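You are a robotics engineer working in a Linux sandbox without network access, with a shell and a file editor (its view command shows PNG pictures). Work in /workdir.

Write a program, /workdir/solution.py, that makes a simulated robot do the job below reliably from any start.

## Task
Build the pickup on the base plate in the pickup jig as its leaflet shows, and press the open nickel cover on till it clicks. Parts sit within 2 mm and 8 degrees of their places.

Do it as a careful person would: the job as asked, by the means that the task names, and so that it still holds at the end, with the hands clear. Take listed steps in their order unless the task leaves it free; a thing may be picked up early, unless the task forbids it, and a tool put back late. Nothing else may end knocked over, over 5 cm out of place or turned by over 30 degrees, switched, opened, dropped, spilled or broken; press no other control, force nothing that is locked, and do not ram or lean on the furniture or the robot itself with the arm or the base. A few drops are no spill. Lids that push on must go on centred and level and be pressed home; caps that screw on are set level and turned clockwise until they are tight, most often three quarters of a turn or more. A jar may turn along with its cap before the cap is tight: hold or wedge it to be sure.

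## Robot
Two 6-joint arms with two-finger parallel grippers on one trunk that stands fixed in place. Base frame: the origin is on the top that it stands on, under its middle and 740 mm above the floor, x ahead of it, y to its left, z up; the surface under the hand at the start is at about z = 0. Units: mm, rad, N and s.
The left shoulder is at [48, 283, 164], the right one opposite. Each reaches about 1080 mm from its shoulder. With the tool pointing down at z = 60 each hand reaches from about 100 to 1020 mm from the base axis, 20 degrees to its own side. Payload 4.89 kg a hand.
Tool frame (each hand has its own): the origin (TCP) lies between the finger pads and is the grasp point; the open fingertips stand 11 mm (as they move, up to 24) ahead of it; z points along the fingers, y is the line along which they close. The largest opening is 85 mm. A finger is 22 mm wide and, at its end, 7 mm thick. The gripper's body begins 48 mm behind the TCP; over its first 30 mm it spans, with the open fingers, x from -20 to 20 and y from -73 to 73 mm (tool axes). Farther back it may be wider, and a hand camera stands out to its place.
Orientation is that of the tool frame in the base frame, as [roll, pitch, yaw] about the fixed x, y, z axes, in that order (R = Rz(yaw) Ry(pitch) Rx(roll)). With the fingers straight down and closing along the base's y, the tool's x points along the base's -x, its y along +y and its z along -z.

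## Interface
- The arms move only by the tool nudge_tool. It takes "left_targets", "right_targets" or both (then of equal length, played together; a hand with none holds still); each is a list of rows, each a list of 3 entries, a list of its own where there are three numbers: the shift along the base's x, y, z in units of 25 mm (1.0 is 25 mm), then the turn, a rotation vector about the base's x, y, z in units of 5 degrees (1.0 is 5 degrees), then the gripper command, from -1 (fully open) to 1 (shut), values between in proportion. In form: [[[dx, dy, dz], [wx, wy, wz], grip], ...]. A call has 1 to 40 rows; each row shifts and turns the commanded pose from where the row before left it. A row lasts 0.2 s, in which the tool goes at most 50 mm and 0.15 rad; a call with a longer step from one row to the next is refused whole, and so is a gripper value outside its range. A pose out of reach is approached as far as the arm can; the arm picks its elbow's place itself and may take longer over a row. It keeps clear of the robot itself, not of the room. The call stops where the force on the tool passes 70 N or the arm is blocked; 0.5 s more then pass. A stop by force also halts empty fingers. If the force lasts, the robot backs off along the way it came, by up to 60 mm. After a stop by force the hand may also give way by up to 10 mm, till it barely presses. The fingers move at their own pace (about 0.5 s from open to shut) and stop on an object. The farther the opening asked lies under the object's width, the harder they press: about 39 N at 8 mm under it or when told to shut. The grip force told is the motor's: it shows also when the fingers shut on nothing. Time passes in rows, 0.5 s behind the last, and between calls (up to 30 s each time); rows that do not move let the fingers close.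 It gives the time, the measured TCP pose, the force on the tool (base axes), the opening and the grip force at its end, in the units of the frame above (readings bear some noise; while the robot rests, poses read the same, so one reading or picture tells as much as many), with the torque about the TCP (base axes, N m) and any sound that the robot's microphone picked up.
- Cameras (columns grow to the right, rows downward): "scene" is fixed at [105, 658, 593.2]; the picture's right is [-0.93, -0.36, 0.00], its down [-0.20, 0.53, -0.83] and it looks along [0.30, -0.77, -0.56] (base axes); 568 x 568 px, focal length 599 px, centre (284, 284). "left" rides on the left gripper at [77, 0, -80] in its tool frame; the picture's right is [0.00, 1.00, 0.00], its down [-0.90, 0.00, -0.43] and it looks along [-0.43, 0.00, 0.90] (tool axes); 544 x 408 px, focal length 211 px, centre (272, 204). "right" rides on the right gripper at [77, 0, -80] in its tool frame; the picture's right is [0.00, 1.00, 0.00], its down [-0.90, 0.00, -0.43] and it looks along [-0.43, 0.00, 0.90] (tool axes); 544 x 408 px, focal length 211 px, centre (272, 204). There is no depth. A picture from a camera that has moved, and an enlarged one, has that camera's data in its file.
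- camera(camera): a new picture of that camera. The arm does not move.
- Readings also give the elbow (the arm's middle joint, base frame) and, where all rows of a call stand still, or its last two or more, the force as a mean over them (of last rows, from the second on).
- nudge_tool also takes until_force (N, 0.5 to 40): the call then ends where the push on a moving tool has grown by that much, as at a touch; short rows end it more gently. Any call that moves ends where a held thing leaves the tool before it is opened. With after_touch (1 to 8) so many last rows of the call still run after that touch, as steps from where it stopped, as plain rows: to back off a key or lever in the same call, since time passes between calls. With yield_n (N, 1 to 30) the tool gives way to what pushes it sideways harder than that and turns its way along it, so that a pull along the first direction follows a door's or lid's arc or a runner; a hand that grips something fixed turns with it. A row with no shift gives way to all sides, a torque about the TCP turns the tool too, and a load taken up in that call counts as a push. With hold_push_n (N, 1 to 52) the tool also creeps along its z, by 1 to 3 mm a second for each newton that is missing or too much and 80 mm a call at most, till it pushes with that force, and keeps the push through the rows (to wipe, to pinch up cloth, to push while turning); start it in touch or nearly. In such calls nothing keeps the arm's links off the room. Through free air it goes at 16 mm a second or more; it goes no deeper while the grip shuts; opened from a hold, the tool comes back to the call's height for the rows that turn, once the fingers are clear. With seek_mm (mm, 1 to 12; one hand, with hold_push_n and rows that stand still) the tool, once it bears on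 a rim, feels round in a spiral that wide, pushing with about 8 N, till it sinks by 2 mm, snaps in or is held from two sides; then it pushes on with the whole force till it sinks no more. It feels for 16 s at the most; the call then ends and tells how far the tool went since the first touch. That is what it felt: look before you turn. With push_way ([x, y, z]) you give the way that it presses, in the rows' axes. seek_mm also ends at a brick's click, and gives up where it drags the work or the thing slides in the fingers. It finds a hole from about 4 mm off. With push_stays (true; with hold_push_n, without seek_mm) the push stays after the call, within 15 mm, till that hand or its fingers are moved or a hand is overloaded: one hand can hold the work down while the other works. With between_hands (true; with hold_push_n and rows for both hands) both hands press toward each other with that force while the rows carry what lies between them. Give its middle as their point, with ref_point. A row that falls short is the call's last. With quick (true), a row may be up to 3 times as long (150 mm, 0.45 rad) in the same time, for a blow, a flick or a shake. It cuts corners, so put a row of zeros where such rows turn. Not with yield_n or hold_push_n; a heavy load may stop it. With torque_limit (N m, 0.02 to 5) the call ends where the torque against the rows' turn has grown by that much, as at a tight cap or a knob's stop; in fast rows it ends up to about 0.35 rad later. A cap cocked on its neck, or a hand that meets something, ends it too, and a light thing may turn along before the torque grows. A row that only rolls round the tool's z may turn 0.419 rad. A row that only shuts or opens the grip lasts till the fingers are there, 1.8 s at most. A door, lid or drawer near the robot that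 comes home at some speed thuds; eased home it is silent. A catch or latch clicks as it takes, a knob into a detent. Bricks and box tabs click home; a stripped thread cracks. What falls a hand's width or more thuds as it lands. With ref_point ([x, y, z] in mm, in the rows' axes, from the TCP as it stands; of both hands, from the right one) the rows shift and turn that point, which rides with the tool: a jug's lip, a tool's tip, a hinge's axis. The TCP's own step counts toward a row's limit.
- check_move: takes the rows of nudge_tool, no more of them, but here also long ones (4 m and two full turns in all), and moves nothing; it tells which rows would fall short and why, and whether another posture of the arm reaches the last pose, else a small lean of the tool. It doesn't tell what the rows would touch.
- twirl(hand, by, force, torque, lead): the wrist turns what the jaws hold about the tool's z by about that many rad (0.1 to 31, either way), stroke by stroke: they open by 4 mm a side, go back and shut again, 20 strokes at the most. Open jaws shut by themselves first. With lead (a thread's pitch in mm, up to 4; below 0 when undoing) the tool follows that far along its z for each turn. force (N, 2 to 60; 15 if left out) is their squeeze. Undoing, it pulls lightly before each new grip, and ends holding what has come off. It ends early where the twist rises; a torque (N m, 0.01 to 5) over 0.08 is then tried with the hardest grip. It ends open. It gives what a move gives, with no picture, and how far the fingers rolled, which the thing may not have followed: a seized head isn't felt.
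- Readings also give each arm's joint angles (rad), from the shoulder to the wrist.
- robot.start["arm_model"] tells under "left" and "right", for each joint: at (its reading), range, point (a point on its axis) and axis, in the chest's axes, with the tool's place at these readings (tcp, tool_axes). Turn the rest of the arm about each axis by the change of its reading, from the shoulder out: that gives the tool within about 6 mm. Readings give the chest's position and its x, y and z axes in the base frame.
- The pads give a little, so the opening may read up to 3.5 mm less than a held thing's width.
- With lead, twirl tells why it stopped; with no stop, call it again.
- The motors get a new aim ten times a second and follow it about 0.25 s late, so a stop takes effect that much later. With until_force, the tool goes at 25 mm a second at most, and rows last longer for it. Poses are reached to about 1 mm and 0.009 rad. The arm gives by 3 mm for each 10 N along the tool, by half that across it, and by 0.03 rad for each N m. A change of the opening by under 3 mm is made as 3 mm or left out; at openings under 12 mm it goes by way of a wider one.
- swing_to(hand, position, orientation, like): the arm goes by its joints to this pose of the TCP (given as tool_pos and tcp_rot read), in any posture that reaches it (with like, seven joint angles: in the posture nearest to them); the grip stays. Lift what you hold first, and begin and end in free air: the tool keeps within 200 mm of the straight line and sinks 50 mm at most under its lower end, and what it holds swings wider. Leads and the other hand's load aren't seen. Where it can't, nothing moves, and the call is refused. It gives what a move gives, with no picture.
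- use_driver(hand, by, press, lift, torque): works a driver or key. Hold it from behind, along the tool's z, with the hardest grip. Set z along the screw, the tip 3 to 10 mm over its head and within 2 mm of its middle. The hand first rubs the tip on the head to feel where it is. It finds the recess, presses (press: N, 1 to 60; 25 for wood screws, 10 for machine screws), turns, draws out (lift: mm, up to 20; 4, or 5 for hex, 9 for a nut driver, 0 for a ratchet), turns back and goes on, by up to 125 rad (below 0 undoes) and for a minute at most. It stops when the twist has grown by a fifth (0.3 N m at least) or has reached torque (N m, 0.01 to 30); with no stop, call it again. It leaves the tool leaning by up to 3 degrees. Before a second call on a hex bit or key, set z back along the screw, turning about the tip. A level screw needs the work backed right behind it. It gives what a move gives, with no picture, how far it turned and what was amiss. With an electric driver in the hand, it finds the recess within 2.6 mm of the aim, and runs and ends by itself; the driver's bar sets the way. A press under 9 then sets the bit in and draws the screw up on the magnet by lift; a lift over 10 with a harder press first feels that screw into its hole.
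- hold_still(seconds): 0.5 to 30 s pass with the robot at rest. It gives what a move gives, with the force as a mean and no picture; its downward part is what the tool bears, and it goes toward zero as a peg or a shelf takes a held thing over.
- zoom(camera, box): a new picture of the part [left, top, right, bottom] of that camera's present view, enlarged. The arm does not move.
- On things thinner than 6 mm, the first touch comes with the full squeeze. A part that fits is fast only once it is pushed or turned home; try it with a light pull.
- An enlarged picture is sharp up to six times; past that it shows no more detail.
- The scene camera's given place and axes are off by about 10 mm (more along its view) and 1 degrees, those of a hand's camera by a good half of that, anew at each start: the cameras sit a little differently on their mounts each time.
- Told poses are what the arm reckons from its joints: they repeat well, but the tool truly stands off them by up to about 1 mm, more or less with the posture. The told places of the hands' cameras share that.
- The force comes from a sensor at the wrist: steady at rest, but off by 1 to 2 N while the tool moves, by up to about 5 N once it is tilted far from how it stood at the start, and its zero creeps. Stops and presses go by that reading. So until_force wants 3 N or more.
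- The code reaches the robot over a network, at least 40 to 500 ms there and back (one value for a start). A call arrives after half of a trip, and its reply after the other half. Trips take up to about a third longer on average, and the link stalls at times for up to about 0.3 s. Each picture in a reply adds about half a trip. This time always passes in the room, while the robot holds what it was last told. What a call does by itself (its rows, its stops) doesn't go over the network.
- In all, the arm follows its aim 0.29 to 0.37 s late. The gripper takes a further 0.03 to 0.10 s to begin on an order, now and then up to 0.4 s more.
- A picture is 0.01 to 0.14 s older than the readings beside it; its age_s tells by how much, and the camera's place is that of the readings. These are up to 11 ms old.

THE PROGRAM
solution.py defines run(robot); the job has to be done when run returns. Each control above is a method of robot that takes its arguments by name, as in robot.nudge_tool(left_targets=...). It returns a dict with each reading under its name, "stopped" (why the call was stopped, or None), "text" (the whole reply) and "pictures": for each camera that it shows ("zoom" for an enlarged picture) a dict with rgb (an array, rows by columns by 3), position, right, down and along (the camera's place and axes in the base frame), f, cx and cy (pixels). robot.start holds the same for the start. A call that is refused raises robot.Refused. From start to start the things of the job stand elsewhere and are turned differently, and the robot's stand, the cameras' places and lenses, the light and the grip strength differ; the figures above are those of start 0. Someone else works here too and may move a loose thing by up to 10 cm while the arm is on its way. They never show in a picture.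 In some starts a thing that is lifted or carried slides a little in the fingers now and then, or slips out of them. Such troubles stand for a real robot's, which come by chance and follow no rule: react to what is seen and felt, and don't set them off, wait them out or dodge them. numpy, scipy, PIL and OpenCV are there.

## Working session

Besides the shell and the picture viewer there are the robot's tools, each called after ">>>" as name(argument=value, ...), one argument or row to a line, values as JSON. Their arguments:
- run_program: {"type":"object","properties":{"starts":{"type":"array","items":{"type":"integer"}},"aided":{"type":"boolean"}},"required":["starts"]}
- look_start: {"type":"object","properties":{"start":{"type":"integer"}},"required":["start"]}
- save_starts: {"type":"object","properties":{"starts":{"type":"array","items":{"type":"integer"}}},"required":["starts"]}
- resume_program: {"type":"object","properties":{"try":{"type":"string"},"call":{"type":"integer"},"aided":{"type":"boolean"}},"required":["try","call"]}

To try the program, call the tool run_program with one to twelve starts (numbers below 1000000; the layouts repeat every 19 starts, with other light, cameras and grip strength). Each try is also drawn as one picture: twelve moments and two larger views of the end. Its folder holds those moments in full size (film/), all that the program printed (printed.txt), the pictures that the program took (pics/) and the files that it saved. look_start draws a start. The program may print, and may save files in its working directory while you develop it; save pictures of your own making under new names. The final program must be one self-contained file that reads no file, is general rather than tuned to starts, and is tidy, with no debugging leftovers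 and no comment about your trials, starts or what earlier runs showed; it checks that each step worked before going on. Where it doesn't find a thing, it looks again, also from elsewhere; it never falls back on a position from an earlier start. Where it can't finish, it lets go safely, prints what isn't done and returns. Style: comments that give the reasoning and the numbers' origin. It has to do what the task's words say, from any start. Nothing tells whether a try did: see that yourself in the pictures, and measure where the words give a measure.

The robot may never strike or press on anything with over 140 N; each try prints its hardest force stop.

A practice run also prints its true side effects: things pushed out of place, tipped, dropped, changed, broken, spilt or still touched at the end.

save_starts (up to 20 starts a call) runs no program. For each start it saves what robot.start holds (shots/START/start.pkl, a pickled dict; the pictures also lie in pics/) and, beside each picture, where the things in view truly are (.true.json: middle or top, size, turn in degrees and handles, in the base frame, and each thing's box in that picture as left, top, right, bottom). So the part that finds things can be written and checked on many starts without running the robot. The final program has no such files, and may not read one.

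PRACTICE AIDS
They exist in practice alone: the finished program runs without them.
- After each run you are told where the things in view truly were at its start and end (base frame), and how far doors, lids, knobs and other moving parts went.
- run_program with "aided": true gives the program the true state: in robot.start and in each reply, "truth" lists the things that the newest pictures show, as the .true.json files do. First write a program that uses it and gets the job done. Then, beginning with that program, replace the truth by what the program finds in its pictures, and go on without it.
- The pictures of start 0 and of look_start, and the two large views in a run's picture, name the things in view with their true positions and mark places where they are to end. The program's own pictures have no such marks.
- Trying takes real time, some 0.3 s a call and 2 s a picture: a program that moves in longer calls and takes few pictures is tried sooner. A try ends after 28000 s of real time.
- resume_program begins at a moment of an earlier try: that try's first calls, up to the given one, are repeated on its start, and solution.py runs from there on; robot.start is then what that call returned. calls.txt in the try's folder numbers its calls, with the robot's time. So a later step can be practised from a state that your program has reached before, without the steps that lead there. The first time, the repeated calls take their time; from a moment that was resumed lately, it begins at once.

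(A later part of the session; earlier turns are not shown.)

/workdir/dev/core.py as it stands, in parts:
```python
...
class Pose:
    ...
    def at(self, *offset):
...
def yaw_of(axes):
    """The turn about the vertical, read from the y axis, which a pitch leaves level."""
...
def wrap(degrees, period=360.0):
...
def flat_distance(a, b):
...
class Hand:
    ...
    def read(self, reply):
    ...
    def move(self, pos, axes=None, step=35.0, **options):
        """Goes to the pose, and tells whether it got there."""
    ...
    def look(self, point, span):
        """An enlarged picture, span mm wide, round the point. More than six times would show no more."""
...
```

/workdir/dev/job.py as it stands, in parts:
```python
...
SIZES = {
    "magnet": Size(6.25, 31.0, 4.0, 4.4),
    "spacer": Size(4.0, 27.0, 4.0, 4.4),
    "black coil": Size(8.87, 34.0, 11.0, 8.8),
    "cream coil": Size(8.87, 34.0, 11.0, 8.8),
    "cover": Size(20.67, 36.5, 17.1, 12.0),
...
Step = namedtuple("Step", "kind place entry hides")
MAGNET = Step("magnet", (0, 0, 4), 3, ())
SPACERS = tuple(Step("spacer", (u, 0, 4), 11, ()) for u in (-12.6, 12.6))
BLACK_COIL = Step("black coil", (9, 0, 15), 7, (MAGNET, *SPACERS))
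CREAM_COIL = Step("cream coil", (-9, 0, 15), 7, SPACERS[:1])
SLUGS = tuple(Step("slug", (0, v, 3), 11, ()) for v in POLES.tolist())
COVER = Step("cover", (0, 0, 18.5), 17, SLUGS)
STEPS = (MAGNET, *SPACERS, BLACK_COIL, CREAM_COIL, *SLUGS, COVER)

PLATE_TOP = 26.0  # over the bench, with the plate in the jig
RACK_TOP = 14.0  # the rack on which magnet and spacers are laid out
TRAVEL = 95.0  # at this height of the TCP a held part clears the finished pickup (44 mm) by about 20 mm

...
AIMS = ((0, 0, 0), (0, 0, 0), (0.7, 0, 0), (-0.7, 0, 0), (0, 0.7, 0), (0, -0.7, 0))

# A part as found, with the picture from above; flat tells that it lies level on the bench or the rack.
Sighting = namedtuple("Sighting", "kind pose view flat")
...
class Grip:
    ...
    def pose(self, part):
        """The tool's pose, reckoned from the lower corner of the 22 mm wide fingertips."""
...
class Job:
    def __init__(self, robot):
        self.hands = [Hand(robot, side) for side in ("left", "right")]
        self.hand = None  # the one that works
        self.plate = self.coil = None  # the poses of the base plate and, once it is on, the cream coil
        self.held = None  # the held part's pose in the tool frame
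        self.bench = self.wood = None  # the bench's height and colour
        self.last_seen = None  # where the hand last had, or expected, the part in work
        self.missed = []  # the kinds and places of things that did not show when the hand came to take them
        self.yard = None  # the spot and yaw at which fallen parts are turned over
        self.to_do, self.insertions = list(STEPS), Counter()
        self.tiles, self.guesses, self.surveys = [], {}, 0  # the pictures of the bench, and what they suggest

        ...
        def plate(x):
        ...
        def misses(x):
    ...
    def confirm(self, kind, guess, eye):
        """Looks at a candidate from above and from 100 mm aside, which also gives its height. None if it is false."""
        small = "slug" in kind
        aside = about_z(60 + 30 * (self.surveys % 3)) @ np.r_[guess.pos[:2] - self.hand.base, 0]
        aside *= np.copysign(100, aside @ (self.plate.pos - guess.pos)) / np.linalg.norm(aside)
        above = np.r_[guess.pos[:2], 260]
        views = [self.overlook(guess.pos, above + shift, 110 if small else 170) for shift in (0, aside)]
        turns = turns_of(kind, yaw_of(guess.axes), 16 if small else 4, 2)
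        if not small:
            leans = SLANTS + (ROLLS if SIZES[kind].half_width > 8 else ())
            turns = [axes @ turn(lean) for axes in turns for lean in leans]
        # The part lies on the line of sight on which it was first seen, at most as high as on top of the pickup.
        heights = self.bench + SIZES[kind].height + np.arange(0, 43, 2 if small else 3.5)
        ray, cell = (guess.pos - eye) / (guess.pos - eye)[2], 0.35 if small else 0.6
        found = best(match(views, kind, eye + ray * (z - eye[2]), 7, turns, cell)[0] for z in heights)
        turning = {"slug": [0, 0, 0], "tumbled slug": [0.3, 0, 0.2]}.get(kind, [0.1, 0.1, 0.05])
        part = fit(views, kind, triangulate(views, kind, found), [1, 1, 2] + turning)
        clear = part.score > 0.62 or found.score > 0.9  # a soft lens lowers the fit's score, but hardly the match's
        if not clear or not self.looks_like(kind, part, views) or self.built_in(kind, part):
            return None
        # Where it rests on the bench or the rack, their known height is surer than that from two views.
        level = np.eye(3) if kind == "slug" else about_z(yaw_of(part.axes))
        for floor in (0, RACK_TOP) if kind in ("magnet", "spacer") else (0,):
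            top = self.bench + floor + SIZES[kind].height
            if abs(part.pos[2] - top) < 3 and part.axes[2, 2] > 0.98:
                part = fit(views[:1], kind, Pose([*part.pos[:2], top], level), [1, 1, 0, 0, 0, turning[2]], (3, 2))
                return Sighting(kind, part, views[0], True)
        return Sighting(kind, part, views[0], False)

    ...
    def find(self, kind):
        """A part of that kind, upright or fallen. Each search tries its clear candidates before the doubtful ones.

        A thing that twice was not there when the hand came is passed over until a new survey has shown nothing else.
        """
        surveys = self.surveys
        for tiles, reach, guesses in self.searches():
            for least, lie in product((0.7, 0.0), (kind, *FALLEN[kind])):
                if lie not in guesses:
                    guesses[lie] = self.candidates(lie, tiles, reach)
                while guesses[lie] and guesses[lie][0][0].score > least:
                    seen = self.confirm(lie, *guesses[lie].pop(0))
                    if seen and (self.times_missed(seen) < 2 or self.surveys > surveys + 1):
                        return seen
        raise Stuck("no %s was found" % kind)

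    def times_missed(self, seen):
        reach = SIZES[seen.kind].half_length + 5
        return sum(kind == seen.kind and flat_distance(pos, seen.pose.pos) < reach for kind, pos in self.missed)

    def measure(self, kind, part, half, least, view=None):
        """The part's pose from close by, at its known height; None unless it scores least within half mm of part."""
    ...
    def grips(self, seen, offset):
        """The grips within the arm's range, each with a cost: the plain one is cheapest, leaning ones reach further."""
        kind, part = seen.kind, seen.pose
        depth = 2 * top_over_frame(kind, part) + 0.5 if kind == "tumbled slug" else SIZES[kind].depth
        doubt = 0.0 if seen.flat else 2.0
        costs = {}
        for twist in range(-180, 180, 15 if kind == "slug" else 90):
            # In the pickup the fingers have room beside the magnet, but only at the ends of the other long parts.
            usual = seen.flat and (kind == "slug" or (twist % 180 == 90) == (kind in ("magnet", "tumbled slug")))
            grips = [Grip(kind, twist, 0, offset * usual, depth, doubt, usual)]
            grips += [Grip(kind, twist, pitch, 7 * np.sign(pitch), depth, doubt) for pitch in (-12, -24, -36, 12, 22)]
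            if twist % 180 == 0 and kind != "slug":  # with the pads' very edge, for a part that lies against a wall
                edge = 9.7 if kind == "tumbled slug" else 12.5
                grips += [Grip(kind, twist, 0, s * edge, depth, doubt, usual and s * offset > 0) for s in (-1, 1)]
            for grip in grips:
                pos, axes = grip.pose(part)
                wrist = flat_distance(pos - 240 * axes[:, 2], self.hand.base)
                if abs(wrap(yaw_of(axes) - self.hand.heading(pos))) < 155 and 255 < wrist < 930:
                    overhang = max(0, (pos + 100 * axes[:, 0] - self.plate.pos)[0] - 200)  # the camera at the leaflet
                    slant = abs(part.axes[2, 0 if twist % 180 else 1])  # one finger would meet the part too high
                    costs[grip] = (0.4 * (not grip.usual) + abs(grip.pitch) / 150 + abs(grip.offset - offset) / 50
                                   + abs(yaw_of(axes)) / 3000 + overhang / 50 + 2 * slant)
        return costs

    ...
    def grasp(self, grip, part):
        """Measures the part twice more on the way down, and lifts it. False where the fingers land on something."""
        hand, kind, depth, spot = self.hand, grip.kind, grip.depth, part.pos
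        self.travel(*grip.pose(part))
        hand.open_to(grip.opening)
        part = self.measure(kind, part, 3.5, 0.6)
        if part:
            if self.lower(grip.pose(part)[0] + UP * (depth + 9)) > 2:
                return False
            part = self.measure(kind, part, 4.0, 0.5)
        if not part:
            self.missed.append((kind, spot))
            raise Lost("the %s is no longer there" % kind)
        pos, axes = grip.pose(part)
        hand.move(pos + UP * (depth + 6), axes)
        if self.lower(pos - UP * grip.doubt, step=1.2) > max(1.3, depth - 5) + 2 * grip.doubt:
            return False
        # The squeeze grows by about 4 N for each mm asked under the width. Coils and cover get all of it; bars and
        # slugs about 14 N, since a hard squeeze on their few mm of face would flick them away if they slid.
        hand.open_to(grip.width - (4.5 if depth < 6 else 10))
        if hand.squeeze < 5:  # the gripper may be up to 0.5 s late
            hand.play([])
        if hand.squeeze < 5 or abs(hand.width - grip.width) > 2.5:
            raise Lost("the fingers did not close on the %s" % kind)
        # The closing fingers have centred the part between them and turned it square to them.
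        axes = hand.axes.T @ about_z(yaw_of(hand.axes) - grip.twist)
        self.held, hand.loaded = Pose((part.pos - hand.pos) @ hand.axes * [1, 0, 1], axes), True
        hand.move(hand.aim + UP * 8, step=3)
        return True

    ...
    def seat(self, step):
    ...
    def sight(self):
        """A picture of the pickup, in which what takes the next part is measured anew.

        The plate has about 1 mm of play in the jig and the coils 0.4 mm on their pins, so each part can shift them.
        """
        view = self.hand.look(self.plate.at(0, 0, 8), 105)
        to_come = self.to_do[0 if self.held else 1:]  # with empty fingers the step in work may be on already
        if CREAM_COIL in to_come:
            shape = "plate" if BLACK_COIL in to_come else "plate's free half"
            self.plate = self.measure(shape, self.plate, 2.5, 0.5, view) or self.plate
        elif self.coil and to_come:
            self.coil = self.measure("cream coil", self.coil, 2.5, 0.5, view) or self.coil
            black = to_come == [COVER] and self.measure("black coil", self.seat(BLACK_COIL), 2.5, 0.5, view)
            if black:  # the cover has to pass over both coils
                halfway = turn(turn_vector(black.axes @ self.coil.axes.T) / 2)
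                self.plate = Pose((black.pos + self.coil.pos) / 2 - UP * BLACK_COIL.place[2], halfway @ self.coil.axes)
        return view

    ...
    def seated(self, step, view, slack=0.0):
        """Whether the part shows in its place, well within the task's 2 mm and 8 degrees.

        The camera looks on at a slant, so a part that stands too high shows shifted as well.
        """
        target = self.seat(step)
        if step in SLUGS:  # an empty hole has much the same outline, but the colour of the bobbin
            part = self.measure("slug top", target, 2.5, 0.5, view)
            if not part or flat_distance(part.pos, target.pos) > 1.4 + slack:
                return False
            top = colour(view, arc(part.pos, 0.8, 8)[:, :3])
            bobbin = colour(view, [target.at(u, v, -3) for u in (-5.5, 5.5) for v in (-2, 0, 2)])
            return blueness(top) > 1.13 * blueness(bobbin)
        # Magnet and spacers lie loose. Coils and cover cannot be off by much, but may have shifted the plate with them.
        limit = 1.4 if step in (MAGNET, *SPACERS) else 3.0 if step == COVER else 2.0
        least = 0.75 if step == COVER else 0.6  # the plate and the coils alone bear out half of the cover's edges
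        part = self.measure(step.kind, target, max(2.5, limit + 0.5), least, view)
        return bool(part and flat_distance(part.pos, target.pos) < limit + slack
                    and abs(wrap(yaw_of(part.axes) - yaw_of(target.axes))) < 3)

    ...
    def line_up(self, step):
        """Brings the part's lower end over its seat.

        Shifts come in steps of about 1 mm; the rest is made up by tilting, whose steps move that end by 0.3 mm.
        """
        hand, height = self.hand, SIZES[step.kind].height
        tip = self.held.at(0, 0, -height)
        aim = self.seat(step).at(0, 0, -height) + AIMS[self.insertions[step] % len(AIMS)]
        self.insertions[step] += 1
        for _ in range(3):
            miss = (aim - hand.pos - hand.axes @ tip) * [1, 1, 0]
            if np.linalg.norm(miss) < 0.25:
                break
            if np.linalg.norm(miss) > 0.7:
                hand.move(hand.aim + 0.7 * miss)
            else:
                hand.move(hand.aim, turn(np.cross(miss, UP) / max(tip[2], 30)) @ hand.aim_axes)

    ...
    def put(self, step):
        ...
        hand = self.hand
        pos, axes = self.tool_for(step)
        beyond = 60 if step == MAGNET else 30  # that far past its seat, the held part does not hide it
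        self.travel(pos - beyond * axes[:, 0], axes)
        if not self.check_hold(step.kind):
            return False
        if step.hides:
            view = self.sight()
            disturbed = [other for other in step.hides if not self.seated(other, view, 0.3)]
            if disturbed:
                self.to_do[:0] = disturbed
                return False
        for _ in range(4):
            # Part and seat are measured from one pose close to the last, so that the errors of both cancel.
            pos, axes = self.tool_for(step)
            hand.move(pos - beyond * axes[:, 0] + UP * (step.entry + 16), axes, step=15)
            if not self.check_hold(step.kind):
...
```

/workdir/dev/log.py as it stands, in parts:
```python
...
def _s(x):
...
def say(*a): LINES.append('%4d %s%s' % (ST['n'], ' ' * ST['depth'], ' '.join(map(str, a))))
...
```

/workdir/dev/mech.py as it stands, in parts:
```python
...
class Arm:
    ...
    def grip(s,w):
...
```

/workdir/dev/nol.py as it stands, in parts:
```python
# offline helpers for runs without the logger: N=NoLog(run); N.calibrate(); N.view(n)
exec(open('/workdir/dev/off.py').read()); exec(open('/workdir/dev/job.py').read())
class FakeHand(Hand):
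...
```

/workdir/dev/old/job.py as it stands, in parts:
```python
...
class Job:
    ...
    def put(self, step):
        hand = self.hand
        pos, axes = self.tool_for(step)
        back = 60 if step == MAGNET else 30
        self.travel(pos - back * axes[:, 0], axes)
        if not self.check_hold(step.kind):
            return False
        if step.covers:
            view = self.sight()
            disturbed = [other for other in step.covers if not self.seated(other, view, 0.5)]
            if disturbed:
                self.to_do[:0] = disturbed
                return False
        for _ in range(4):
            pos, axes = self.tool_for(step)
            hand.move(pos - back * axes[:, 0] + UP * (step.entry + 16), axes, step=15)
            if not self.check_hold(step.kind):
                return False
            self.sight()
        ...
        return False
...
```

```bash
cd /workdir && cp dev/job.py dev/old/job_c1.py && python - <<'E'
s=open('dev/job.py').read()
def rep(a,b):
    global s
    assert s.count(a)==1,(s.count(a),a); s=s.replace(a,b)
rep('''STEPS = (MAGNET, *SPACERS, BLACK_COIL, CREAM_COIL, *SLUGS, COVER)
''','''STEPS = (MAGNET, *SPACERS, BLACK_COIL, CREAM_COIL, *SLUGS, COVER)
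LOOSE = (MAGNET, *SPACERS)  # nothing guides these into their places
''')
rep('''BLACK_COIL = Step("black coil", (9, 0, 15), 7, (MAGNET, *SPACERS))''','''LOOSE = (MAGNET, *SPACERS)  # nothing guides these into their places
BLACK_COIL = Step("black coil", (9, 0, 15), 7, LOOSE)''')
rep('''STEPS = (MAGNET, *SPACERS, BLACK_COIL, CREAM_COIL, *SLUGS, COVER)
LOOSE = (MAGNET, *SPACERS)  # nothing guides these into their places
''','''STEPS = (*LOOSE, BLACK_COIL, CREAM_COIL, *SLUGS, COVER)
''')
rep('''TRAVEL = 95.0  #''','''# The told pose and the camera's mount may each be off by 1 mm, and both errors turn with the wrist. So after half a
# turn a thing shows up to 4 mm elsewhere; with the plate's play in the jig, that is how far round it is looked for.
STRAY = 5.5
TRAVEL = 95.0  #''')
rep('''flat tells that it lies level on the bench or the rack.''','''flat tells that it lies level on the bench, rack or plate.''')
rep('''        self.missed = []  # the kinds and places of things that did not show when the hand came to take them
''','''        self.missed = []  # kind, place and the tool's yaw, for things that did not show when the hand came for them
''')
rep('''        # Where it rests on the bench or the rack, their known height is surer than that from two views.''',
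    '''        # Where it rests on the bench, the rack or the plate, their known height is surer than that from two views.''')
rep('''for floor in (0, RACK_TOP) if kind in ("magnet", "spacer") else (0,):''','''for floor in (0, RACK_TOP, PLATE_TOP) if kind in ("magnet", "spacer") else (0,):''')
rep('''(self.times_missed(seen) < 2 or''','''(len(self.misses(seen)) < 2 or''')
rep('''    def times_missed(self, seen):
        reach = SIZES[seen.kind].half_length + 5
        return sum(kind == seen.kind and flat_distance(pos, seen.pose.pos) < reach for kind, pos in self.missed)
''','''    def misses(self, seen):
        """The yaws at which the hand has come for this thing and not seen it."""
        reach = SIZES[seen.kind].half_length + 5
        return [yaw for kind, pos, yaw in self.missed
                if kind == seen.kind and flat_distance(pos, seen.pose.pos) < reach]
''')
rep('''                    costs[grip] = (0.4 * (not grip.usual) + abs(grip.pitch) / 150 + abs(grip.offset - offset) / 50
                                   + abs(yaw_of(axes)) / 3000 + overhang / 50 + 2 * slant)
''','''                    tried = sum(abs(wrap(yaw - yaw_of(axes))) < 40 for yaw in self.misses(seen))
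                    costs[grip] = (0.4 * (not grip.usual) + abs(grip.pitch) / 150 + abs(grip.offset - offset) / 50
                                   + abs(yaw_of(axes)) / 3000 + overhang / 50 + 2 * slant + 0.3 * tried)
''')
rep('''part = self.measure(kind, part, 3.5, 0.6)''','''part = self.measure(kind, part, STRAY, 0.6)''')
rep('''self.missed.append((kind, spot))''','''self.missed.append((kind, spot, yaw_of(hand.axes)))''')
rep('''self.measure(shape, self.plate, 2.5, 0.5, view)''','''self.measure(shape, self.plate, STRAY, 0.5, view)''')
rep('''        # Magnet and spacers lie loose. Coils and cover cannot be off by much, but may have shifted the plate with them.
        limit = 1.4 if step in (MAGNET, *SPACERS) else 3.0 if step == COVER else 2.0
''','''        if step in LOOSE:  # they can still shift once they are hidden, so three tries are spent on half the tolerance
            limit = 1.0 if self.insertions[step] < 3 else 1.4
        else:  # coils and cover cannot be off by much, but may have shifted the plate with them
            limit = 3.0 if step == COVER else 2.0
''')
rep('''        aim = self.seat(step).at(0, 0, -height) + AIMS[self.insertions[step] % len(AIMS)]
''','''        aim = self.seat(step).at(0, 0, -height) + AIMS[0 if step in LOOSE else self.insertions[step] % len(AIMS)]
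''')
rep('''not self.seated(other, view, 0.3)]''','''not self.seated(other, view, 0.5)]''')
open('dev/job.py','w').write(s)
E
awk 'length>120' dev/job.py; sed -n 28,56p dev/job.py; cat > dev/e_side.py <<'E'

_insp=Job.inspect
def _inspect(s):
    v=_insp(s)
    if BLACK_COIL not in s.to_do and COVER in s.to_do and s.to_do!=[COVER] and not s.held:
        h=s.hand; p=h.aim.copy(); h.move([*(s.plate.pos+[-35,0,0])[:2],TRAVEL]); w=h.look(s.plate.at(-16,0,2),90); say('SIDE',_s(w),len(s.to_do)); h.move(p)
    return v
Job.inspect=_inspect
E
cat dev/core.py dev/vis.py dev/job.py dev/log.py dev/e_side.py > solution.py; python -c "import solution"
```

```text
    "black coil": ("tipped coil", "overturned coil"),
    "cream coil": ("tipped coil", "overturned coil"),
    "cover": ("overturned cover", "tipped cover"),
    "slug": ("tumbled slug",),
}

# place: in the frame of the base plate, whose x points to the lead; for slugs in that of the cream coil.
# entry: how far over its place the part first can meet something (a pin's tip, a hole's rim, a coil's flange).
# hides: the steps that cannot be checked once this part is on.
Step = namedtuple("Step", "kind place entry hides")
MAGNET = Step("magnet", (0, 0, 4), 3, ())
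SPACERS = tuple(Step("spacer", (u, 0, 4), 11, ()) for u in (-12.6, 12.6))
LOOSE = (MAGNET, *SPACERS)  # nothing guides these into their places
BLACK_COIL = Step("black coil", (9, 0, 15), 7, LOOSE)
CREAM_COIL = Step("cream coil", (-9, 0, 15), 7, SPACERS[:1])
SLUGS = tuple(Step("slug", (0, v, 3), 11, ()) for v in POLES.tolist())
COVER = Step("cover", (0, 0, 18.5), 17, SLUGS)
STEPS = (*LOOSE, BLACK_COIL, CREAM_COIL, *SLUGS, COVER)

PLATE_TOP = 26.0  # over the bench, with the plate in the jig
RACK_TOP = 14.0  # the rack on which magnet and spacers are laid out
# The told pose and the camera's mount may each be off by 1 mm, and both errors turn with the wrist. So after half a
# turn a thing shows up to 4 mm elsewhere; with the plate's play in the jig, that is how far round it is looked for.
STRAY = 5.5
TRAVEL = 95.0  # at this height of the TCP a held part clears the finished pickup (44 mm) by about 20 mm

# Yaw, pitch and roll of the tool, then the TCP's distance beyond and back from the plate's middle. Turns about all
# three axes and two distances are what tells an error of the camera's place from one of its direction.
CALIBRATION_POSES = ((0, 0, 0, 0, 130), (0, 0, 0, 70, 55), (0, 0, 0, 0, 55), (0, -25, 0, 0, 60), (0, 0, 22, 20, 60),
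```

>>> run_program(
  starts=[161,171,172,173,174,175,176,177,178,179,180,181],
)

```text
start 161: the program ran to its end; ended at 941 s after 603 calls; force stops 0; side effects: none; picture: runs/060_start161/film.png
truly, at the start (base frame, mm): bar magnet middle [270.0, 200.0, 16.0], turned -90.0 degrees; maple spacer middle [228.0, 200.0, 16.0], turned -90.0 degrees; maple spacer middle [312.0, 200.0, 16.0], turned -90.0 degrees; cream slug coil middle [97.0, 78.0, 6.0], turned 132.0 degrees; black screw coil middle [392.0, 205.0, 6.0], turned 176.0 degrees; pole slug middle [433.0, -7.0, 7.0], turned -136.0 degrees; open nickel cover middle [293.0, 310.0, 9.0], turned -8.0 degrees; pickup leaflet middle [579.0, 50.0, 133.0], turned -90.0 degrees; tuner leaflet middle [579.0, 660.0, 133.0], turned -90.0 degrees; white bone nut middle [415.0, 525.0, 5.0], turned -90.0 degrees; pickup base plate middle [291.0, 37.0, 24.0], turned -90.0 degrees; ukulele tuner middle [269.0, 368.0, 21.0], turned -90.0 degrees
truly, at the end (base frame, mm): bar magnet middle [285.0, 51.0, 28.0], turned -91.0 degrees; maple spacer middle [273.0, 52.0, 28.0], turned 90.0 degrees; maple spacer middle [298.0, 52.0, 28.0], turned 89.0 degrees; cream slug coil middle [276.0, 52.0, 35.0], turned 90.0 degrees; black screw coil middle [295.0, 52.0, 35.0], turned 90.0 degrees; pole slug middle [276.0, 57.0, 38.0], turned -136.0 degrees; pole slug middle [276.0, 77.0, 38.0], turned 156.0 degrees; pole slug middle [276.0, 37.0, 38.0], turned -92.0 degrees; pole slug middle [276.0, 67.0, 38.0], turned -137.0 degrees; pole slug middle [277.0, 47.0, 38.0], turned 164.0 degrees; pole slug middle [276.0, 27.0, 38.0], turned -164.0 degrees; open nickel cover middle [286.0, 51.0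, 35.0], turned -90.0 degrees; pickup base plate middle [291.0, 38.0, 24.0], turned -90.0 degrees; pickup leaflet middle [579.0, 50.0, 133.0], turned -90.0 degrees; ukulele tuner middle [269.0, 368.0, 21.0], turned -90.0 degrees; tuner nut middle [200.0, 368.0, 3.0], turned -90.0 degrees
 calls 603 t 941.4 retries 2

start 171: the program ran to its end; ended at 846 s after 597 calls; force stops 0; side effects: none; picture: runs/060_start171/film.png
truly, at the start (base frame, mm): bar magnet middle [306.0, 158.0, 16.0], turned -92.0 degrees; maple spacer middle [278.0, 150.0, 16.0], turned -90.0 degrees; maple spacer middle [362.0, 150.0, 16.0], turned -90.0 degrees; cream slug coil middle [454.0, -200.0, 6.0], turned -1.0 degrees; black screw coil middle [205.0, -15.0, 6.0], turned -102.0 degrees; pole slug middle [250.0, 25.0, 7.0], turned -124.0 degrees; pole slug middle [307.0, 235.0, 7.0], turned 97.0 degrees; pole slug middle [268.0, -35.0, 7.0], turned 145.0 degrees; pole slug middle [506.0, -127.0, 7.0], turned -170.0 degrees; pole slug middle [439.0, -125.0, 7.0], turned 94.0 degrees; open nickel cover middle [457.0, -32.0, 9.0], turned 16.0 degrees; pickup leaflet middle [629.0, 0.0, 133.0], turned -90.0 degrees; cracked bridge middle [355.0, -350.0, 8.0], turned -90.0 degrees; brass tuner washer middle [400.0, 340.0, 15.0], turned -90.0 degrees; pickup base plate middle [341.0, -13.0, 24.0], turned -90.0 degrees; brass tuner washer middle [400.0, 380.0, 15.0], turned -90.0 degrees
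truly, at the end (base frame, mm): bar magnet middle [336.0, 0.0, 28.0], turned 90.0 degrees; maple spacer middle [323.0, 0.0, 28.0], turned 90.0 degrees; maple spacer middle [348.0, -1.0, 28.0], turned -90.0 degrees; cream slug coil middle [326.0, 0.0, 35.0], turned -90.0 degrees; black screw coil middle [345.0, -1.0, 35.0], turned -90.0 degrees; pole slug middle [325.0, -25.0, 38.0], turned -74.0 degrees; pole slug middle [326.0, 15.0, 38.0], turned 100.0 degrees; pole slug middle [326.0, -5.0, 38.0], turned 142.0 degrees; pole slug middle [325.0, 25.0, 38.0], turned 48.0 degrees; pole slug middle [325.0, 5.0, 38.0], turned -156.0 degrees; pole slug middle [325.0, -15.0, 38.0], turned 96.0 degrees; open nickel cover middle [335.0, 0.0, 35.0], turned 90.0 degrees; pickup base plate middle [341.0, -13.0, 24.0], turned -90.0 degrees; pickup leaflet middle [629.0, 0.0, 133.0], turned -90.0 degrees; ukulele tuner middle [319.0, 318.0, 21.0], turned -90.0 degrees; tuner nut middle [250.0, 318.0, 3.0], turned -90.0 degrees
 calls 597 t 845.9 retries 0

start 172: the program ran to its end; ended at 958 s after 687 calls; force stops 0; side effects: none; picture: runs/060_start172/film.png
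truly, at the start (base frame, mm): bar magnet middle [329.0, 648.0, 16.0], turned -97.0 degrees; maple spacer middle [278.0, 650.0, 16.0], turned -90.0 degrees; maple spacer middle [362.0, 650.0, 16.0], turned -90.0 degrees; cream slug coil middle [296.0, 742.0, 6.0], turned -109.0 degrees; black screw coil middle [236.0, 492.0, 6.0], turned 24.0 degrees; open nickel cover middle [401.0, 746.0, 9.0], turned -169.0 degrees; brass thumb screw middle [320.0, 53.0, 62.0], turned -90.0 degrees; cover plate middle [320.0, -20.0, 66.0], turned -90.0 degrees; pickup base plate middle [340.0, 487.0, 24.0], turned -90.0 degrees; resonator leaflet middle [629.0, -100.0, 133.0], turned -90.0 degrees; brass thumb screw middle [320.0, -93.0, 62.0], turned -90.0 degrees; cracked bridge middle [355.0, 150.0, 8.0], turned -90.0 degrees; resonator ukulele middle [320.0, -177.0, 39.0], turned -90.0 degrees; pickup leaflet middle [621.0, 516.0, 133.0], turned -89.0 degrees
truly, at the end (base frame, mm): bar magnet middle [335.0, 501.0, 28.0], turned -90.0 degrees; maple spacer middle [348.0, 502.0, 28.0], turned -91.0 degrees; maple spacer middle [323.0, 501.0, 28.0], turned -90.0 degrees; cream slug coil middle [326.0, 501.0, 35.0], turned -90.0 degrees; black screw coil middle [345.0, 502.0, 35.0], turned 90.0 degrees; pole slug middle [326.0, 495.0, 38.0], turned -169.0 degrees; pole slug middle [326.0, 526.0, 38.0], turned 90.0 degrees; pole slug middle [326.0, 475.0, 38.0], turned 149.0 degrees; pole slug middle [326.0, 515.0, 38.0], turned 176.0 degrees; pole slug middle [326.0, 506.0, 38.0], turned -59.0 degrees; pole slug middle [326.0, 486.0, 38.0], turned 161.0 degrees; open nickel cover middle [336.0, 501.0, 35.0], turned -90.0 degrees; pickup base plate middle [341.0, 488.0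, 24.0], turned -90.0 degrees; pickup leaflet middle [621.0, 516.0, 133.0], turned -89.0 degrees; ukulele tuner middle [319.0, 818.0, 21.0], turned -90.0 degrees; tuner nut middle [250.0, 818.0, 3.0], turned -90.0 degrees
 calls 687 t 957.8 retries 2

start 173: the program ran to its end; ended at 970 s after 623 calls; force stops 0; side effects: none; picture: runs/060_start173/film.png
truly, at the start (base frame, mm): bar magnet middle [327.0, 156.0, 16.0], turned -91.0 degrees; maple spacer middle [282.0, 151.0, 16.0], turned -91.0 degrees; maple spacer middle [362.0, 150.0, 16.0], turned -90.0 degrees; cream slug coil middle [200.0, -128.0, 6.0], turned 24.0 degrees; black screw coil middle [178.0, -225.0, 6.0], turned -91.0 degrees; pole slug middle [474.0, -76.0, 7.0], turned 27.0 degrees; pole slug middle [438.0, -60.0, 7.0], turned 34.0 degrees; open nickel cover middle [460.0, -135.0, 9.0], turned 89.0 degrees; pickup leaflet middle [614.0, 61.0, 133.0], turned -86.0 degrees; brass tuner washer middle [400.0, 340.0, 15.0], turned -90.0 degrees; brass tuner washer middle [400.0, 380.0, 15.0], turned -90.0 degrees; brass tuner washer middle [400.0, 420.0, 15.0], turned -90.0 degrees; white bone nut middle [465.0, 475.0, 5.0], turned -90.0 degrees; ukulele tuner middle [319.0, 318.0, 21.0], turned -90.0 degrees; brass tuner washer middle [400.0, 460.0, 15.0], turned -90.0 degrees; ukulele tuner middle [319.0, 368.0, 21.0], turned -90.0 degrees
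truly, at the end (base frame, mm): bar magnet middle [336.0, -2.0, 28.0], turned 90.0 degrees; maple spacer middle [348.0, -2.0, 28.0], turned 90.0 degrees; maple spacer middle [324.0, -1.0, 28.0], turned -90.0 degrees; cream slug coil middle [326.0, -1.0, 35.0], turned 90.0 degrees; black screw coil middle [345.0, -1.0, 35.0], turned -90.0 degrees; pole slug middle [327.0, 5.0, 38.0], turned 14.0 degrees; pole slug middle [327.0, -16.0, 38.0], turned 25.0 degrees; pole slug middle [327.0, 24.0, 38.0], turned -50.0 degrees; pole slug middle [326.0, -6.0, 38.0], turned 155.0 degrees; pole slug middle [326.0, -25.0, 38.0], turned 109.0 degrees; pole slug middle [326.0, 14.0, 38.0], turned 49.0 degrees; open nickel cover middle [335.0, -1.0, 35.0], turned 91.0 degrees; pickup base plate middle [341.0, -14.0, 24.0], turned -90.0 degrees; pickup leaflet middle [614.0, 61.0, 133.0], turned -86.0 degrees; ukulele tuner middle [319.0, 318.0, 21.0], turned -90.0 degrees; tuner nut middle [250.0, 318.0, 3.0], turned -90.0 degrees
 calls 623 t 970.3 retries 1

start 174: the program ran to its end; ended at 838 s after 545 calls; force stops 0; side effects: none; picture: runs/060_start174/film.png
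truly, at the start (base frame, mm): bar magnet middle [279.0, 205.0, 16.0], turned -90.0 degrees; maple spacer middle [228.0, 200.0, 16.0], turned -90.0 degrees; maple spacer middle [312.0, 200.0, 16.0], turned -90.0 degrees; cream slug coil middle [426.0, 158.0, 6.0], turned 102.0 degrees; black screw coil middle [146.0, 123.0, 6.0], turned -80.0 degrees; pole slug middle [371.0, -91.0, 7.0], turned -105.0 degrees; pole slug middle [408.0, 103.0, 7.0], turned 62.0 degrees; open nickel cover middle [152.0, -81.0, 9.0], turned 63.0 degrees; pickup leaflet middle [578.0, 84.0, 133.0], turned -91.0 degrees; resonator leaflet middle [579.0, -550.0, 133.0], turned -90.0 degrees; cracked bridge middle [305.0, -300.0, 8.0], turned -90.0 degrees; brass tuner washer middle [350.0, 390.0, 15.0], turned -90.0 degrees; brass thumb screw middle [270.0, -397.0, 62.0], turned -90.0 degrees; pickup base plate middle [291.0, 37.0, 24.0], turned -90.0 degrees; brass tuner washer middle [350.0, 430.0, 15.0], turned -90.0 degrees; ukulele tuner middle [269.0, 368.0, 21.0], turned -90.0 degrees
truly, at the end (base frame, mm): bar magnet middle [286.0, 51.0, 28.0], turned -89.0 degrees; maple spacer middle [298.0, 51.0, 28.0], turned -90.0 degrees; maple spacer middle [272.0, 51.0, 28.0], turned -89.0 degrees; cream slug coil middle [277.0, 51.0, 35.0], turned 90.0 degrees; black screw coil middle [295.0, 51.0, 35.0], turned -90.0 degrees; pole slug middle [277.0, 36.0, 38.0], turned -44.0 degrees; pole slug middle [276.0, 26.0, 38.0], turned -105.0 degrees; pole slug middle [277.0, 46.0, 38.0], turned 148.0 degrees; pole slug middle [276.0, 66.0, 38.0], turned 63.0 degrees; pole slug middle [277.0, 56.0, 38.0], turned -134.0 degrees; pole slug middle [277.0, 76.0, 38.0], turned -152.0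 degrees; open nickel cover middle [285.0, 51.0, 35.0], turned 90.0 degrees; pickup base plate middle [291.0, 38.0, 24.0], turned -90.0 degrees; pickup leaflet middle [578.0, 84.0, 133.0], turned -91.0 degrees; ukulele tuner middle [269.0, 368.0, 21.0], turned -90.0 degrees; tuner nut middle [200.0, 368.0, 3.0], turned -90.0 degrees
 calls 545 t 838.2 retries 2

start 175: the program ran to its end; ended at 903 s after 666 calls; force stops 0; side effects: none; picture: runs/060_start175/film.png
truly, at the start (base frame, mm): bar magnet middle [320.0, 250.0, 16.0], turned -90.0 degrees; maple spacer middle [278.0, 250.0, 16.0], turned -90.0 degrees; maple spacer middle [360.0, 249.0, 16.0], turned -86.0 degrees; cream slug coil middle [414.0, -42.0, 6.0], turned -130.0 degrees; black screw coil middle [208.0, -7.0, 6.0], turned 85.0 degrees; pole slug middle [379.0, 184.0, 7.0], turned -162.0 degrees; open nickel cover middle [451.0, 147.0, 9.0], turned 107.0 degrees; pickup leaflet middle [623.0, 120.0, 133.0], turned -91.0 degrees; brass thumb screw middle [320.0, -347.0, 62.0], turned -90.0 degrees; cracked bridge middle [355.0, -250.0, 8.0], turned -90.0 degrees; pickup base plate middle [341.0, 87.0, 24.0], turned -90.0 degrees; cover plate middle [320.0, -420.0, 66.0], turned -90.0 degrees; resonator leaflet middle [629.0, -500.0, 133.0], turned -90.0 degrees; brass tuner washer middle [400.0, 440.0, 15.0], turned -90.0 degrees; brass tuner washer middle [400.0, 480.0, 15.0], turned -90.0 degrees; ukulele tuner middle [319.0, 418.0, 21.0], turned -90.0 degrees
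truly, at the end (base frame, mm): bar magnet middle [336.0, 101.0, 28.0], turned 91.0 degrees; maple spacer middle [349.0, 101.0, 28.0], turned -90.0 degrees; maple spacer middle [323.0, 101.0, 28.0], turned -90.0 degrees; cream slug coil middle [326.0, 101.0, 35.0], turned -89.0 degrees; black screw coil middle [345.0, 101.0, 35.0], turned 90.0 degrees; pole slug middle [326.0, 106.0, 38.0], turned -161.0 degrees; pole slug middle [326.0, 126.0, 38.0], turned 77.0 degrees; pole slug middle [327.0, 76.0, 38.0], turned -129.0 degrees; pole slug middle [326.0, 96.0, 38.0], turned -100.0 degrees; pole slug middle [326.0, 116.0, 38.0], turned -164.0 degrees; pole slug middle [327.0, 87.0, 38.0], turned 141.0 degrees; open nickel cover middle [335.0, 101.0, 35.0], turned 90.0 degrees; pickup base plate middle [341.0, 88.0, 24.0], turned -90.0 degrees; pickup leaflet middle [623.0, 120.0, 133.0], turned -91.0 degrees; ukulele tuner middle [319.0, 418.0, 21.0], turned -90.0 degrees; tuner nut middle [250.0, 418.0, 3.0], turned -90.0 degrees
 calls 666 t 903.1 retries 0

start 176: the program ran to its end; ended at 792 s after 571 calls; force stops 0; side effects: none; picture: runs/060_start176/film.png
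truly, at the start (base frame, mm): bar magnet middle [315.0, 45.0, 16.0], turned -91.0 degrees; maple spacer middle [278.0, 50.0, 16.0], turned -90.0 degrees; maple spacer middle [354.0, 52.0, 16.0], turned -89.0 degrees; cream slug coil middle [191.0, -1.0, 6.0], turned -165.0 degrees; black screw coil middle [175.0, -70.0, 6.0], turned -73.0 degrees; pole slug middle [423.0, -10.0, 7.0], turned -131.0 degrees; pole slug middle [494.0, -138.0, 7.0], turned 163.0 degrees; open nickel cover middle [434.0, -197.0, 9.0], turned 46.0 degrees; pickup leaflet middle [623.0, 20.0, 133.0], turned -91.0 degrees; brass tuner washer middle [400.0, 240.0, 15.0], turned -90.0 degrees; brass tuner washer middle [400.0, 280.0, 15.0], turned -90.0 degrees; white bone nut middle [465.0, 375.0, 5.0], turned -90.0 degrees; tuner leaflet middle [629.0, 510.0, 133.0], turned -90.0 degrees; brass tuner washer middle [400.0, 320.0, 15.0], turned -90.0 degrees; brass tuner washer middle [400.0, 360.0, 15.0], turned -90.0 degrees; cracked bridge middle [355.0, -450.0, 8.0], turned -90.0 degrees
truly, at the end (base frame, mm): bar magnet middle [335.0, -100.0, 28.0], turned 90.0 degrees; maple spacer middle [322.0, -101.0, 28.0], turned 90.0 degrees; maple spacer middle [347.0, -101.0, 28.0], turned 91.0 degrees; cream slug coil middle [326.0, -101.0, 35.0], turned -90.0 degrees; black screw coil middle [344.0, -101.0, 35.0], turned -90.0 degrees; pole slug middle [326.0, -116.0, 38.0], turned -143.0 degrees; pole slug middle [325.0, -106.0, 38.0], turned -132.0 degrees; pole slug middle [326.0, -76.0, 38.0], turned -67.0 degrees; pole slug middle [326.0, -86.0, 38.0], turned -160.0 degrees; pole slug middle [325.0, -126.0, 38.0], turned 76.0 degrees; pole slug middle [326.0, -96.0, 38.0],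 turned 167.0 degrees; open nickel cover middle [334.0, -101.0, 35.0], turned 90.0 degrees; pickup base plate middle [340.0, -113.0, 24.0], turned -90.0 degrees; pickup leaflet middle [623.0, 20.0, 133.0], turned -91.0 degrees; ukulele tuner middle [319.0, 218.0, 21.0], turned -90.0 degrees; tuner nut middle [250.0, 218.0, 3.0], turned -90.0 degrees
 calls 571 t 792.2 retries 0

start 177: the program ran to its end; ended at 868 s after 547 calls; force stops 0; side effects: none; picture: runs/060_start177/film.png
truly, at the start (base frame, mm): bar magnet middle [325.0, 153.0, 16.0], turned -90.0 degrees; maple spacer middle [284.0, 150.0, 16.0], turned -91.0 degrees; maple spacer middle [362.0, 150.0, 16.0], turned -90.0 degrees; cream slug coil middle [227.0, 54.0, 6.0], turned -55.0 degrees; black screw coil middle [450.0, -4.0, 6.0], turned 78.0 degrees; pole slug middle [379.0, 214.0, 7.0], turned 15.0 degrees; pole slug middle [498.0, -109.0, 7.0], turned -84.0 degrees; open nickel cover middle [416.0, -229.0, 9.0], turned 80.0 degrees; pickup leaflet middle [629.0, 0.0, 133.0], turned -90.0 degrees; tuner leaflet middle [629.0, 610.0, 133.0], turned -90.0 degrees; brass tuner washer middle [400.0, 340.0, 15.0], turned -90.0 degrees; white bone nut middle [465.0, 475.0, 5.0], turned -90.0 degrees; cracked bridge middle [355.0, -350.0, 8.0], turned -90.0 degrees
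truly, at the end (base frame, mm): bar magnet middle [335.0, -1.0, 28.0], turned 90.0 degrees; maple spacer middle [348.0, -1.0, 28.0], turned -90.0 degrees; maple spacer middle [323.0, -1.0, 28.0], turned -90.0 degrees; cream slug coil middle [327.0, -1.0, 35.0], turned -91.0 degrees; black screw coil middle [345.0, -1.0, 35.0], turned 90.0 degrees; pole slug middle [326.0, -6.0, 38.0], turned 7.0 degrees; pole slug middle [326.0, -16.0, 38.0], turned -167.0 degrees; pole slug middle [326.0, 14.0, 38.0], turned 87.0 degrees; pole slug middle [326.0, 4.0, 38.0], turned -30.0 degrees; pole slug middle [326.0, -26.0, 38.0], turned -83.0 degrees; pole slug middle [326.0, 23.0, 38.0], turned 41.0 degrees; open nickel cover middle [335.0, -1.0, 35.0], turned 90.0 degrees; pickup base plate middle [341.0, -14.0, 24.0], turned -90.0 degrees; pickup leaflet middle [629.0, 0.0, 133.0], turned -90.0 degrees; ukulele tuner middle [319.0, 318.0, 21.0], turned -90.0 degrees; tuner nut middle [250.0, 318.0, 3.0], turned -90.0 degrees
 calls 547 t 868.1 retries 0

start 178: the program ran to its end; ended at 722 s after 527 calls; force stops 0; side effects: none; picture: runs/060_start178/film.png
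truly, at the start (base frame, mm): bar magnet middle [273.0, 99.0, 16.0], turned -81.0 degrees; maple spacer middle [228.0, 100.0, 16.0], turned -90.0 degrees; maple spacer middle [312.0, 100.0, 16.0], turned -90.0 degrees; cream slug coil middle [127.0, -129.0, 6.0], turned 11.0 degrees; black screw coil middle [398.0, -36.0, 6.0], turned -109.0 degrees; pole slug middle [384.0, -102.0, 7.0], turned -155.0 degrees; pole slug middle [377.0, -126.0, 7.0], turned 173.0 degrees; pole slug middle [419.0, 25.0, 7.0], turned 6.0 degrees; pole slug middle [440.0, -128.0, 7.0], turned -3.0 degrees; pole slug middle [415.0, -195.0, 7.0], turned -147.0 degrees; open nickel cover middle [160.0, 27.0, 9.0], turned 12.0 degrees; pickup leaflet middle [579.0, -50.0, 133.0], turned -90.0 degrees; cracked bridge middle [305.0, -400.0, 8.0], turned -90.0 degrees; brass tuner washer middle [350.0, 290.0, 15.0], turned -90.0 degrees; brass thumb screw middle [270.0, -497.0, 62.0], turned -90.0 degrees; brass tuner washer middle [350.0, 330.0, 15.0], turned -90.0 degrees
truly, at the end (base frame, mm): bar magnet middle [286.0, -51.0, 28.0], turned -90.0 degrees; maple spacer middle [273.0, -51.0, 28.0], turned 90.0 degrees; maple spacer middle [298.0, -51.0, 28.0], turned 90.0 degrees; cream slug coil middle [276.0, -51.0, 35.0], turned 90.0 degrees; black screw coil middle [295.0, -52.0, 35.0], turned -90.0 degrees; pole slug middle [276.0, -27.0, 38.0], turned -156.0 degrees; pole slug middle [276.0, -57.0, 38.0], turned -170.0 degrees; pole slug middle [277.0, -77.0, 38.0], turned 148.0 degrees; pole slug middle [277.0, -37.0, 38.0], turned 8.0 degrees; pole slug middle [276.0, -46.0, 38.0], turned -3.0 degrees; pole slug middle [277.0, -67.0, 38.0], turned -143.0 degrees; open nickel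 cover middle [285.0, -51.0, 35.0], turned 90.0 degrees; pickup base plate middle [291.0, -64.0, 24.0], turned -90.0 degrees; pickup leaflet middle [579.0, -50.0, 133.0], turned -90.0 degrees; ukulele tuner middle [269.0, 268.0, 21.0], turned -90.0 degrees; tuner nut middle [200.0, 268.0, 3.0], turned -90.0 degrees
 calls 527 t 722.5 retries 0

start 179: the program ran to its end; ended at 1194 s after 754 calls; force stops 0; side effects: none; picture: runs/060_start179/film.png
truly, at the start (base frame, mm): bar magnet middle [307.0, 52.0, 16.0], turned -90.0 degrees; maple spacer middle [278.0, 50.0, 16.0], turned -90.0 degrees; maple spacer middle [362.0, 50.0, 16.0], turned -90.0 degrees; cream slug coil middle [460.0, -30.0, 6.0], turned 147.0 degrees; black screw coil middle [473.0, -241.0, 6.0], turned -133.0 degrees; pole slug middle [373.0, 2.0, 6.0], turned -61.0 degrees; pole slug middle [256.0, -135.0, 7.0], turned 93.0 degrees; pole slug middle [309.0, -21.0, 2.0], turned 177.0 degrees; pole slug middle [244.0, -169.0, 7.0], turned 51.0 degrees; pole slug middle [389.0, -200.0, 7.0], turned 69.0 degrees; open nickel cover middle [446.0, -113.0, 9.0], turned 67.0 degrees; pickup leaflet middle [629.0, -100.0, 133.0], turned -90.0 degrees; brass tuner washer middle [400.0, 240.0, 15.0], turned -90.0 degrees; brass tuner washer middle [400.0, 280.0, 15.0], turned -90.0 degrees; brass tuner washer middle [400.0, 320.0, 15.0], turned -90.0 degrees; pickup base plate middle [341.0, -113.0, 24.0], turned -90.0 degrees
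truly, at the end (base frame, mm): bar magnet middle [336.0, -101.0, 28.0], turned -89.0 degrees; maple spacer middle [323.0, -101.0, 28.0], turned 93.0 degrees; maple spacer middle [349.0, -101.0, 28.0], turned 90.0 degrees; cream slug coil middle [327.0, -101.0, 35.0], turned 90.0 degrees; black screw coil middle [345.0, -101.0, 35.0], turned -90.0 degrees; pole slug middle [327.0, -86.0, 38.0], turned 107.0 degrees; pole slug middle [327.0, -116.0, 38.0], turned 108.0 degrees; pole slug middle [327.0, -77.0, 38.0], turned -8.0 degrees; pole slug middle [327.0, -97.0, 38.0], turned 67.0 degrees; pole slug middle [327.0, -127.0, 38.0], turned 120.0 degrees; pole slug middle [326.0, -107.0, 38.0], turned 71.0 degrees; open nickel cover middle [335.0, -101.0, 35.0], turned 91.0 degrees; pickup base plate middle [341.0, -114.0, 24.0], turned -90.0 degrees; pickup leaflet middle [629.0, -100.0, 133.0], turned -90.0 degrees; ukulele tuner middle [319.0, 218.0, 21.0], turned -90.0 degrees; brass tuner washer middle [400.0, 240.0, 15.0], turned -90.0 degrees
 calls 754 t 1194.1 retries 2

start 180: the program ran to its end; ended at 821 s after 543 calls; force stops 0; side effects: none; picture: runs/060_start180/film.png
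truly, at the start (base frame, mm): bar magnet middle [270.0, 200.0, 16.0], turned -90.0 degrees; maple spacer middle [228.0, 200.0, 16.0], turned -90.0 degrees; maple spacer middle [312.0, 200.0, 16.0], turned -90.0 degrees; cream slug coil middle [97.0, 78.0, 6.0], turned 132.0 degrees; black screw coil middle [392.0, 205.0, 6.0], turned 176.0 degrees; pole slug middle [433.0, -7.0, 7.0], turned -136.0 degrees; pole slug middle [370.0, 104.0, 7.0], turned 176.0 degrees; pole slug middle [449.0, 222.0, 7.0], turned -137.0 degrees; open nickel cover middle [293.0, 310.0, 9.0], turned -8.0 degrees; pickup leaflet middle [579.0, 50.0, 133.0], turned -90.0 degrees; pickup base plate middle [291.0, 37.0, 24.0], turned -90.0 degrees; tuner leaflet middle [579.0, 660.0, 133.0], turned -90.0 degrees; white bone nut middle [415.0, 525.0, 5.0], turned -90.0 degrees; cracked bridge middle [305.0, -300.0, 8.0], turned -90.0 degrees
truly, at the end (base frame, mm): bar magnet middle [286.0, 50.0, 28.0], turned -90.0 degrees; maple spacer middle [298.0, 48.0, 28.0], turned -90.0 degrees; maple spacer middle [274.0, 49.0, 28.0], turned -89.0 degrees; cream slug coil middle [276.0, 49.0, 35.0], turned 91.0 degrees; black screw coil middle [294.0, 49.0, 35.0], turned 90.0 degrees; pole slug middle [276.0, 74.0, 38.0], turned -135.0 degrees; pole slug middle [276.0, 33.0, 38.0], turned 175.0 degrees; pole slug middle [276.0, 23.0, 38.0], turned -107.0 degrees; pole slug middle [276.0, 43.0, 38.0], turned -136.0 degrees; pole slug middle [276.0, 63.0, 38.0], turned 162.0 degrees; pole slug middle [276.0, 53.0, 38.0], turned -159.0 degrees; open nickel cover middle [286.0, 49.0, 35.0], turned -89.0 degrees; pickup base plate middle [291.0, 36.0, 24.0], turned -90.0 degrees; pickup leaflet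 middle [579.0, 50.0, 133.0], turned -90.0 degrees; ukulele tuner middle [269.0, 368.0, 21.0], turned -90.0 degrees; tuner nut middle [200.0, 368.0, 3.0], turned -90.0 degrees
 calls 543 t 821.3 retries 0

start 181: the program ran to its end; ended at 773 s after 529 calls; force stops 0; side effects: none; picture: runs/060_start181/film.png
truly, at the start (base frame, mm): bar magnet middle [307.0, 144.0, 16.0], turned -84.0 degrees; maple spacer middle [278.0, 150.0, 16.0], turned -90.0 degrees; maple spacer middle [362.0, 150.0, 16.0], turned -90.0 degrees; cream slug coil middle [251.0, 2.0, 6.0], turned 109.0 degrees; black screw coil middle [460.0, 198.0, 6.0], turned 129.0 degrees; open nickel cover middle [170.0, -212.0, 9.0], turned -35.0 degrees; pickup leaflet middle [613.0, -21.0, 133.0], turned -90.0 degrees; brass tuner washer middle [400.0, 340.0, 15.0], turned -90.0 degrees; brass tuner washer middle [400.0, 380.0, 15.0], turned -90.0 degrees; ukulele tuner middle [319.0, 318.0, 21.0], turned -90.0 degrees; brass tuner washer middle [400.0, 420.0, 15.0], turned -90.0 degrees; ukulele tuner middle [319.0, 368.0, 21.0], turned -90.0 degrees; pickup base plate middle [341.0, -13.0, 24.0], turned -90.0 degrees; brass tuner washer middle [400.0, 460.0, 15.0], turned -90.0 degrees; white bone nut middle [465.0, 475.0, 5.0], turned -90.0 degrees; ukulele tuner middle [319.0, 418.0, 21.0], turned -90.0 degrees
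truly, at the end (base frame, mm): bar magnet middle [336.0, 0.0, 28.0], turned -90.0 degrees; maple spacer middle [348.0, -1.0, 28.0], turned -90.0 degrees; maple spacer middle [323.0, -1.0, 28.0], turned -90.0 degrees; cream slug coil middle [327.0, -1.0, 35.0], turned 90.0 degrees; black screw coil middle [345.0, -1.0, 35.0], turned 90.0 degrees; pole slug middle [327.0, -16.0, 38.0], turned -154.0 degrees; pole slug middle [327.0, 23.0, 38.0], turned 104.0 degrees; pole slug middle [327.0, -6.0, 38.0], turned -137.0 degrees; pole slug middle [326.0, 4.0, 38.0], turned 138.0 degrees; pole slug middle [327.0, -27.0, 38.0], turned 94.0 degrees; pole slug middle [327.0, 14.0, 38.0], turned 15.0 degrees; open nickel cover middle [336.0, -1.0, 35.0], turned -90.0 degrees; pickup base plate middle [341.0, -14.0, 24.0], turned -90.0 degrees; pickup leaflet middle [613.0, -21.0, 133.0], turned -90.0 degrees; ukulele tuner middle [319.0, 318.0, 21.0], turned -90.0 degrees; tuner nut middle [250.0, 318.0, 3.0], turned -90.0 degrees
 calls 529 t 772.5 retries 2
```

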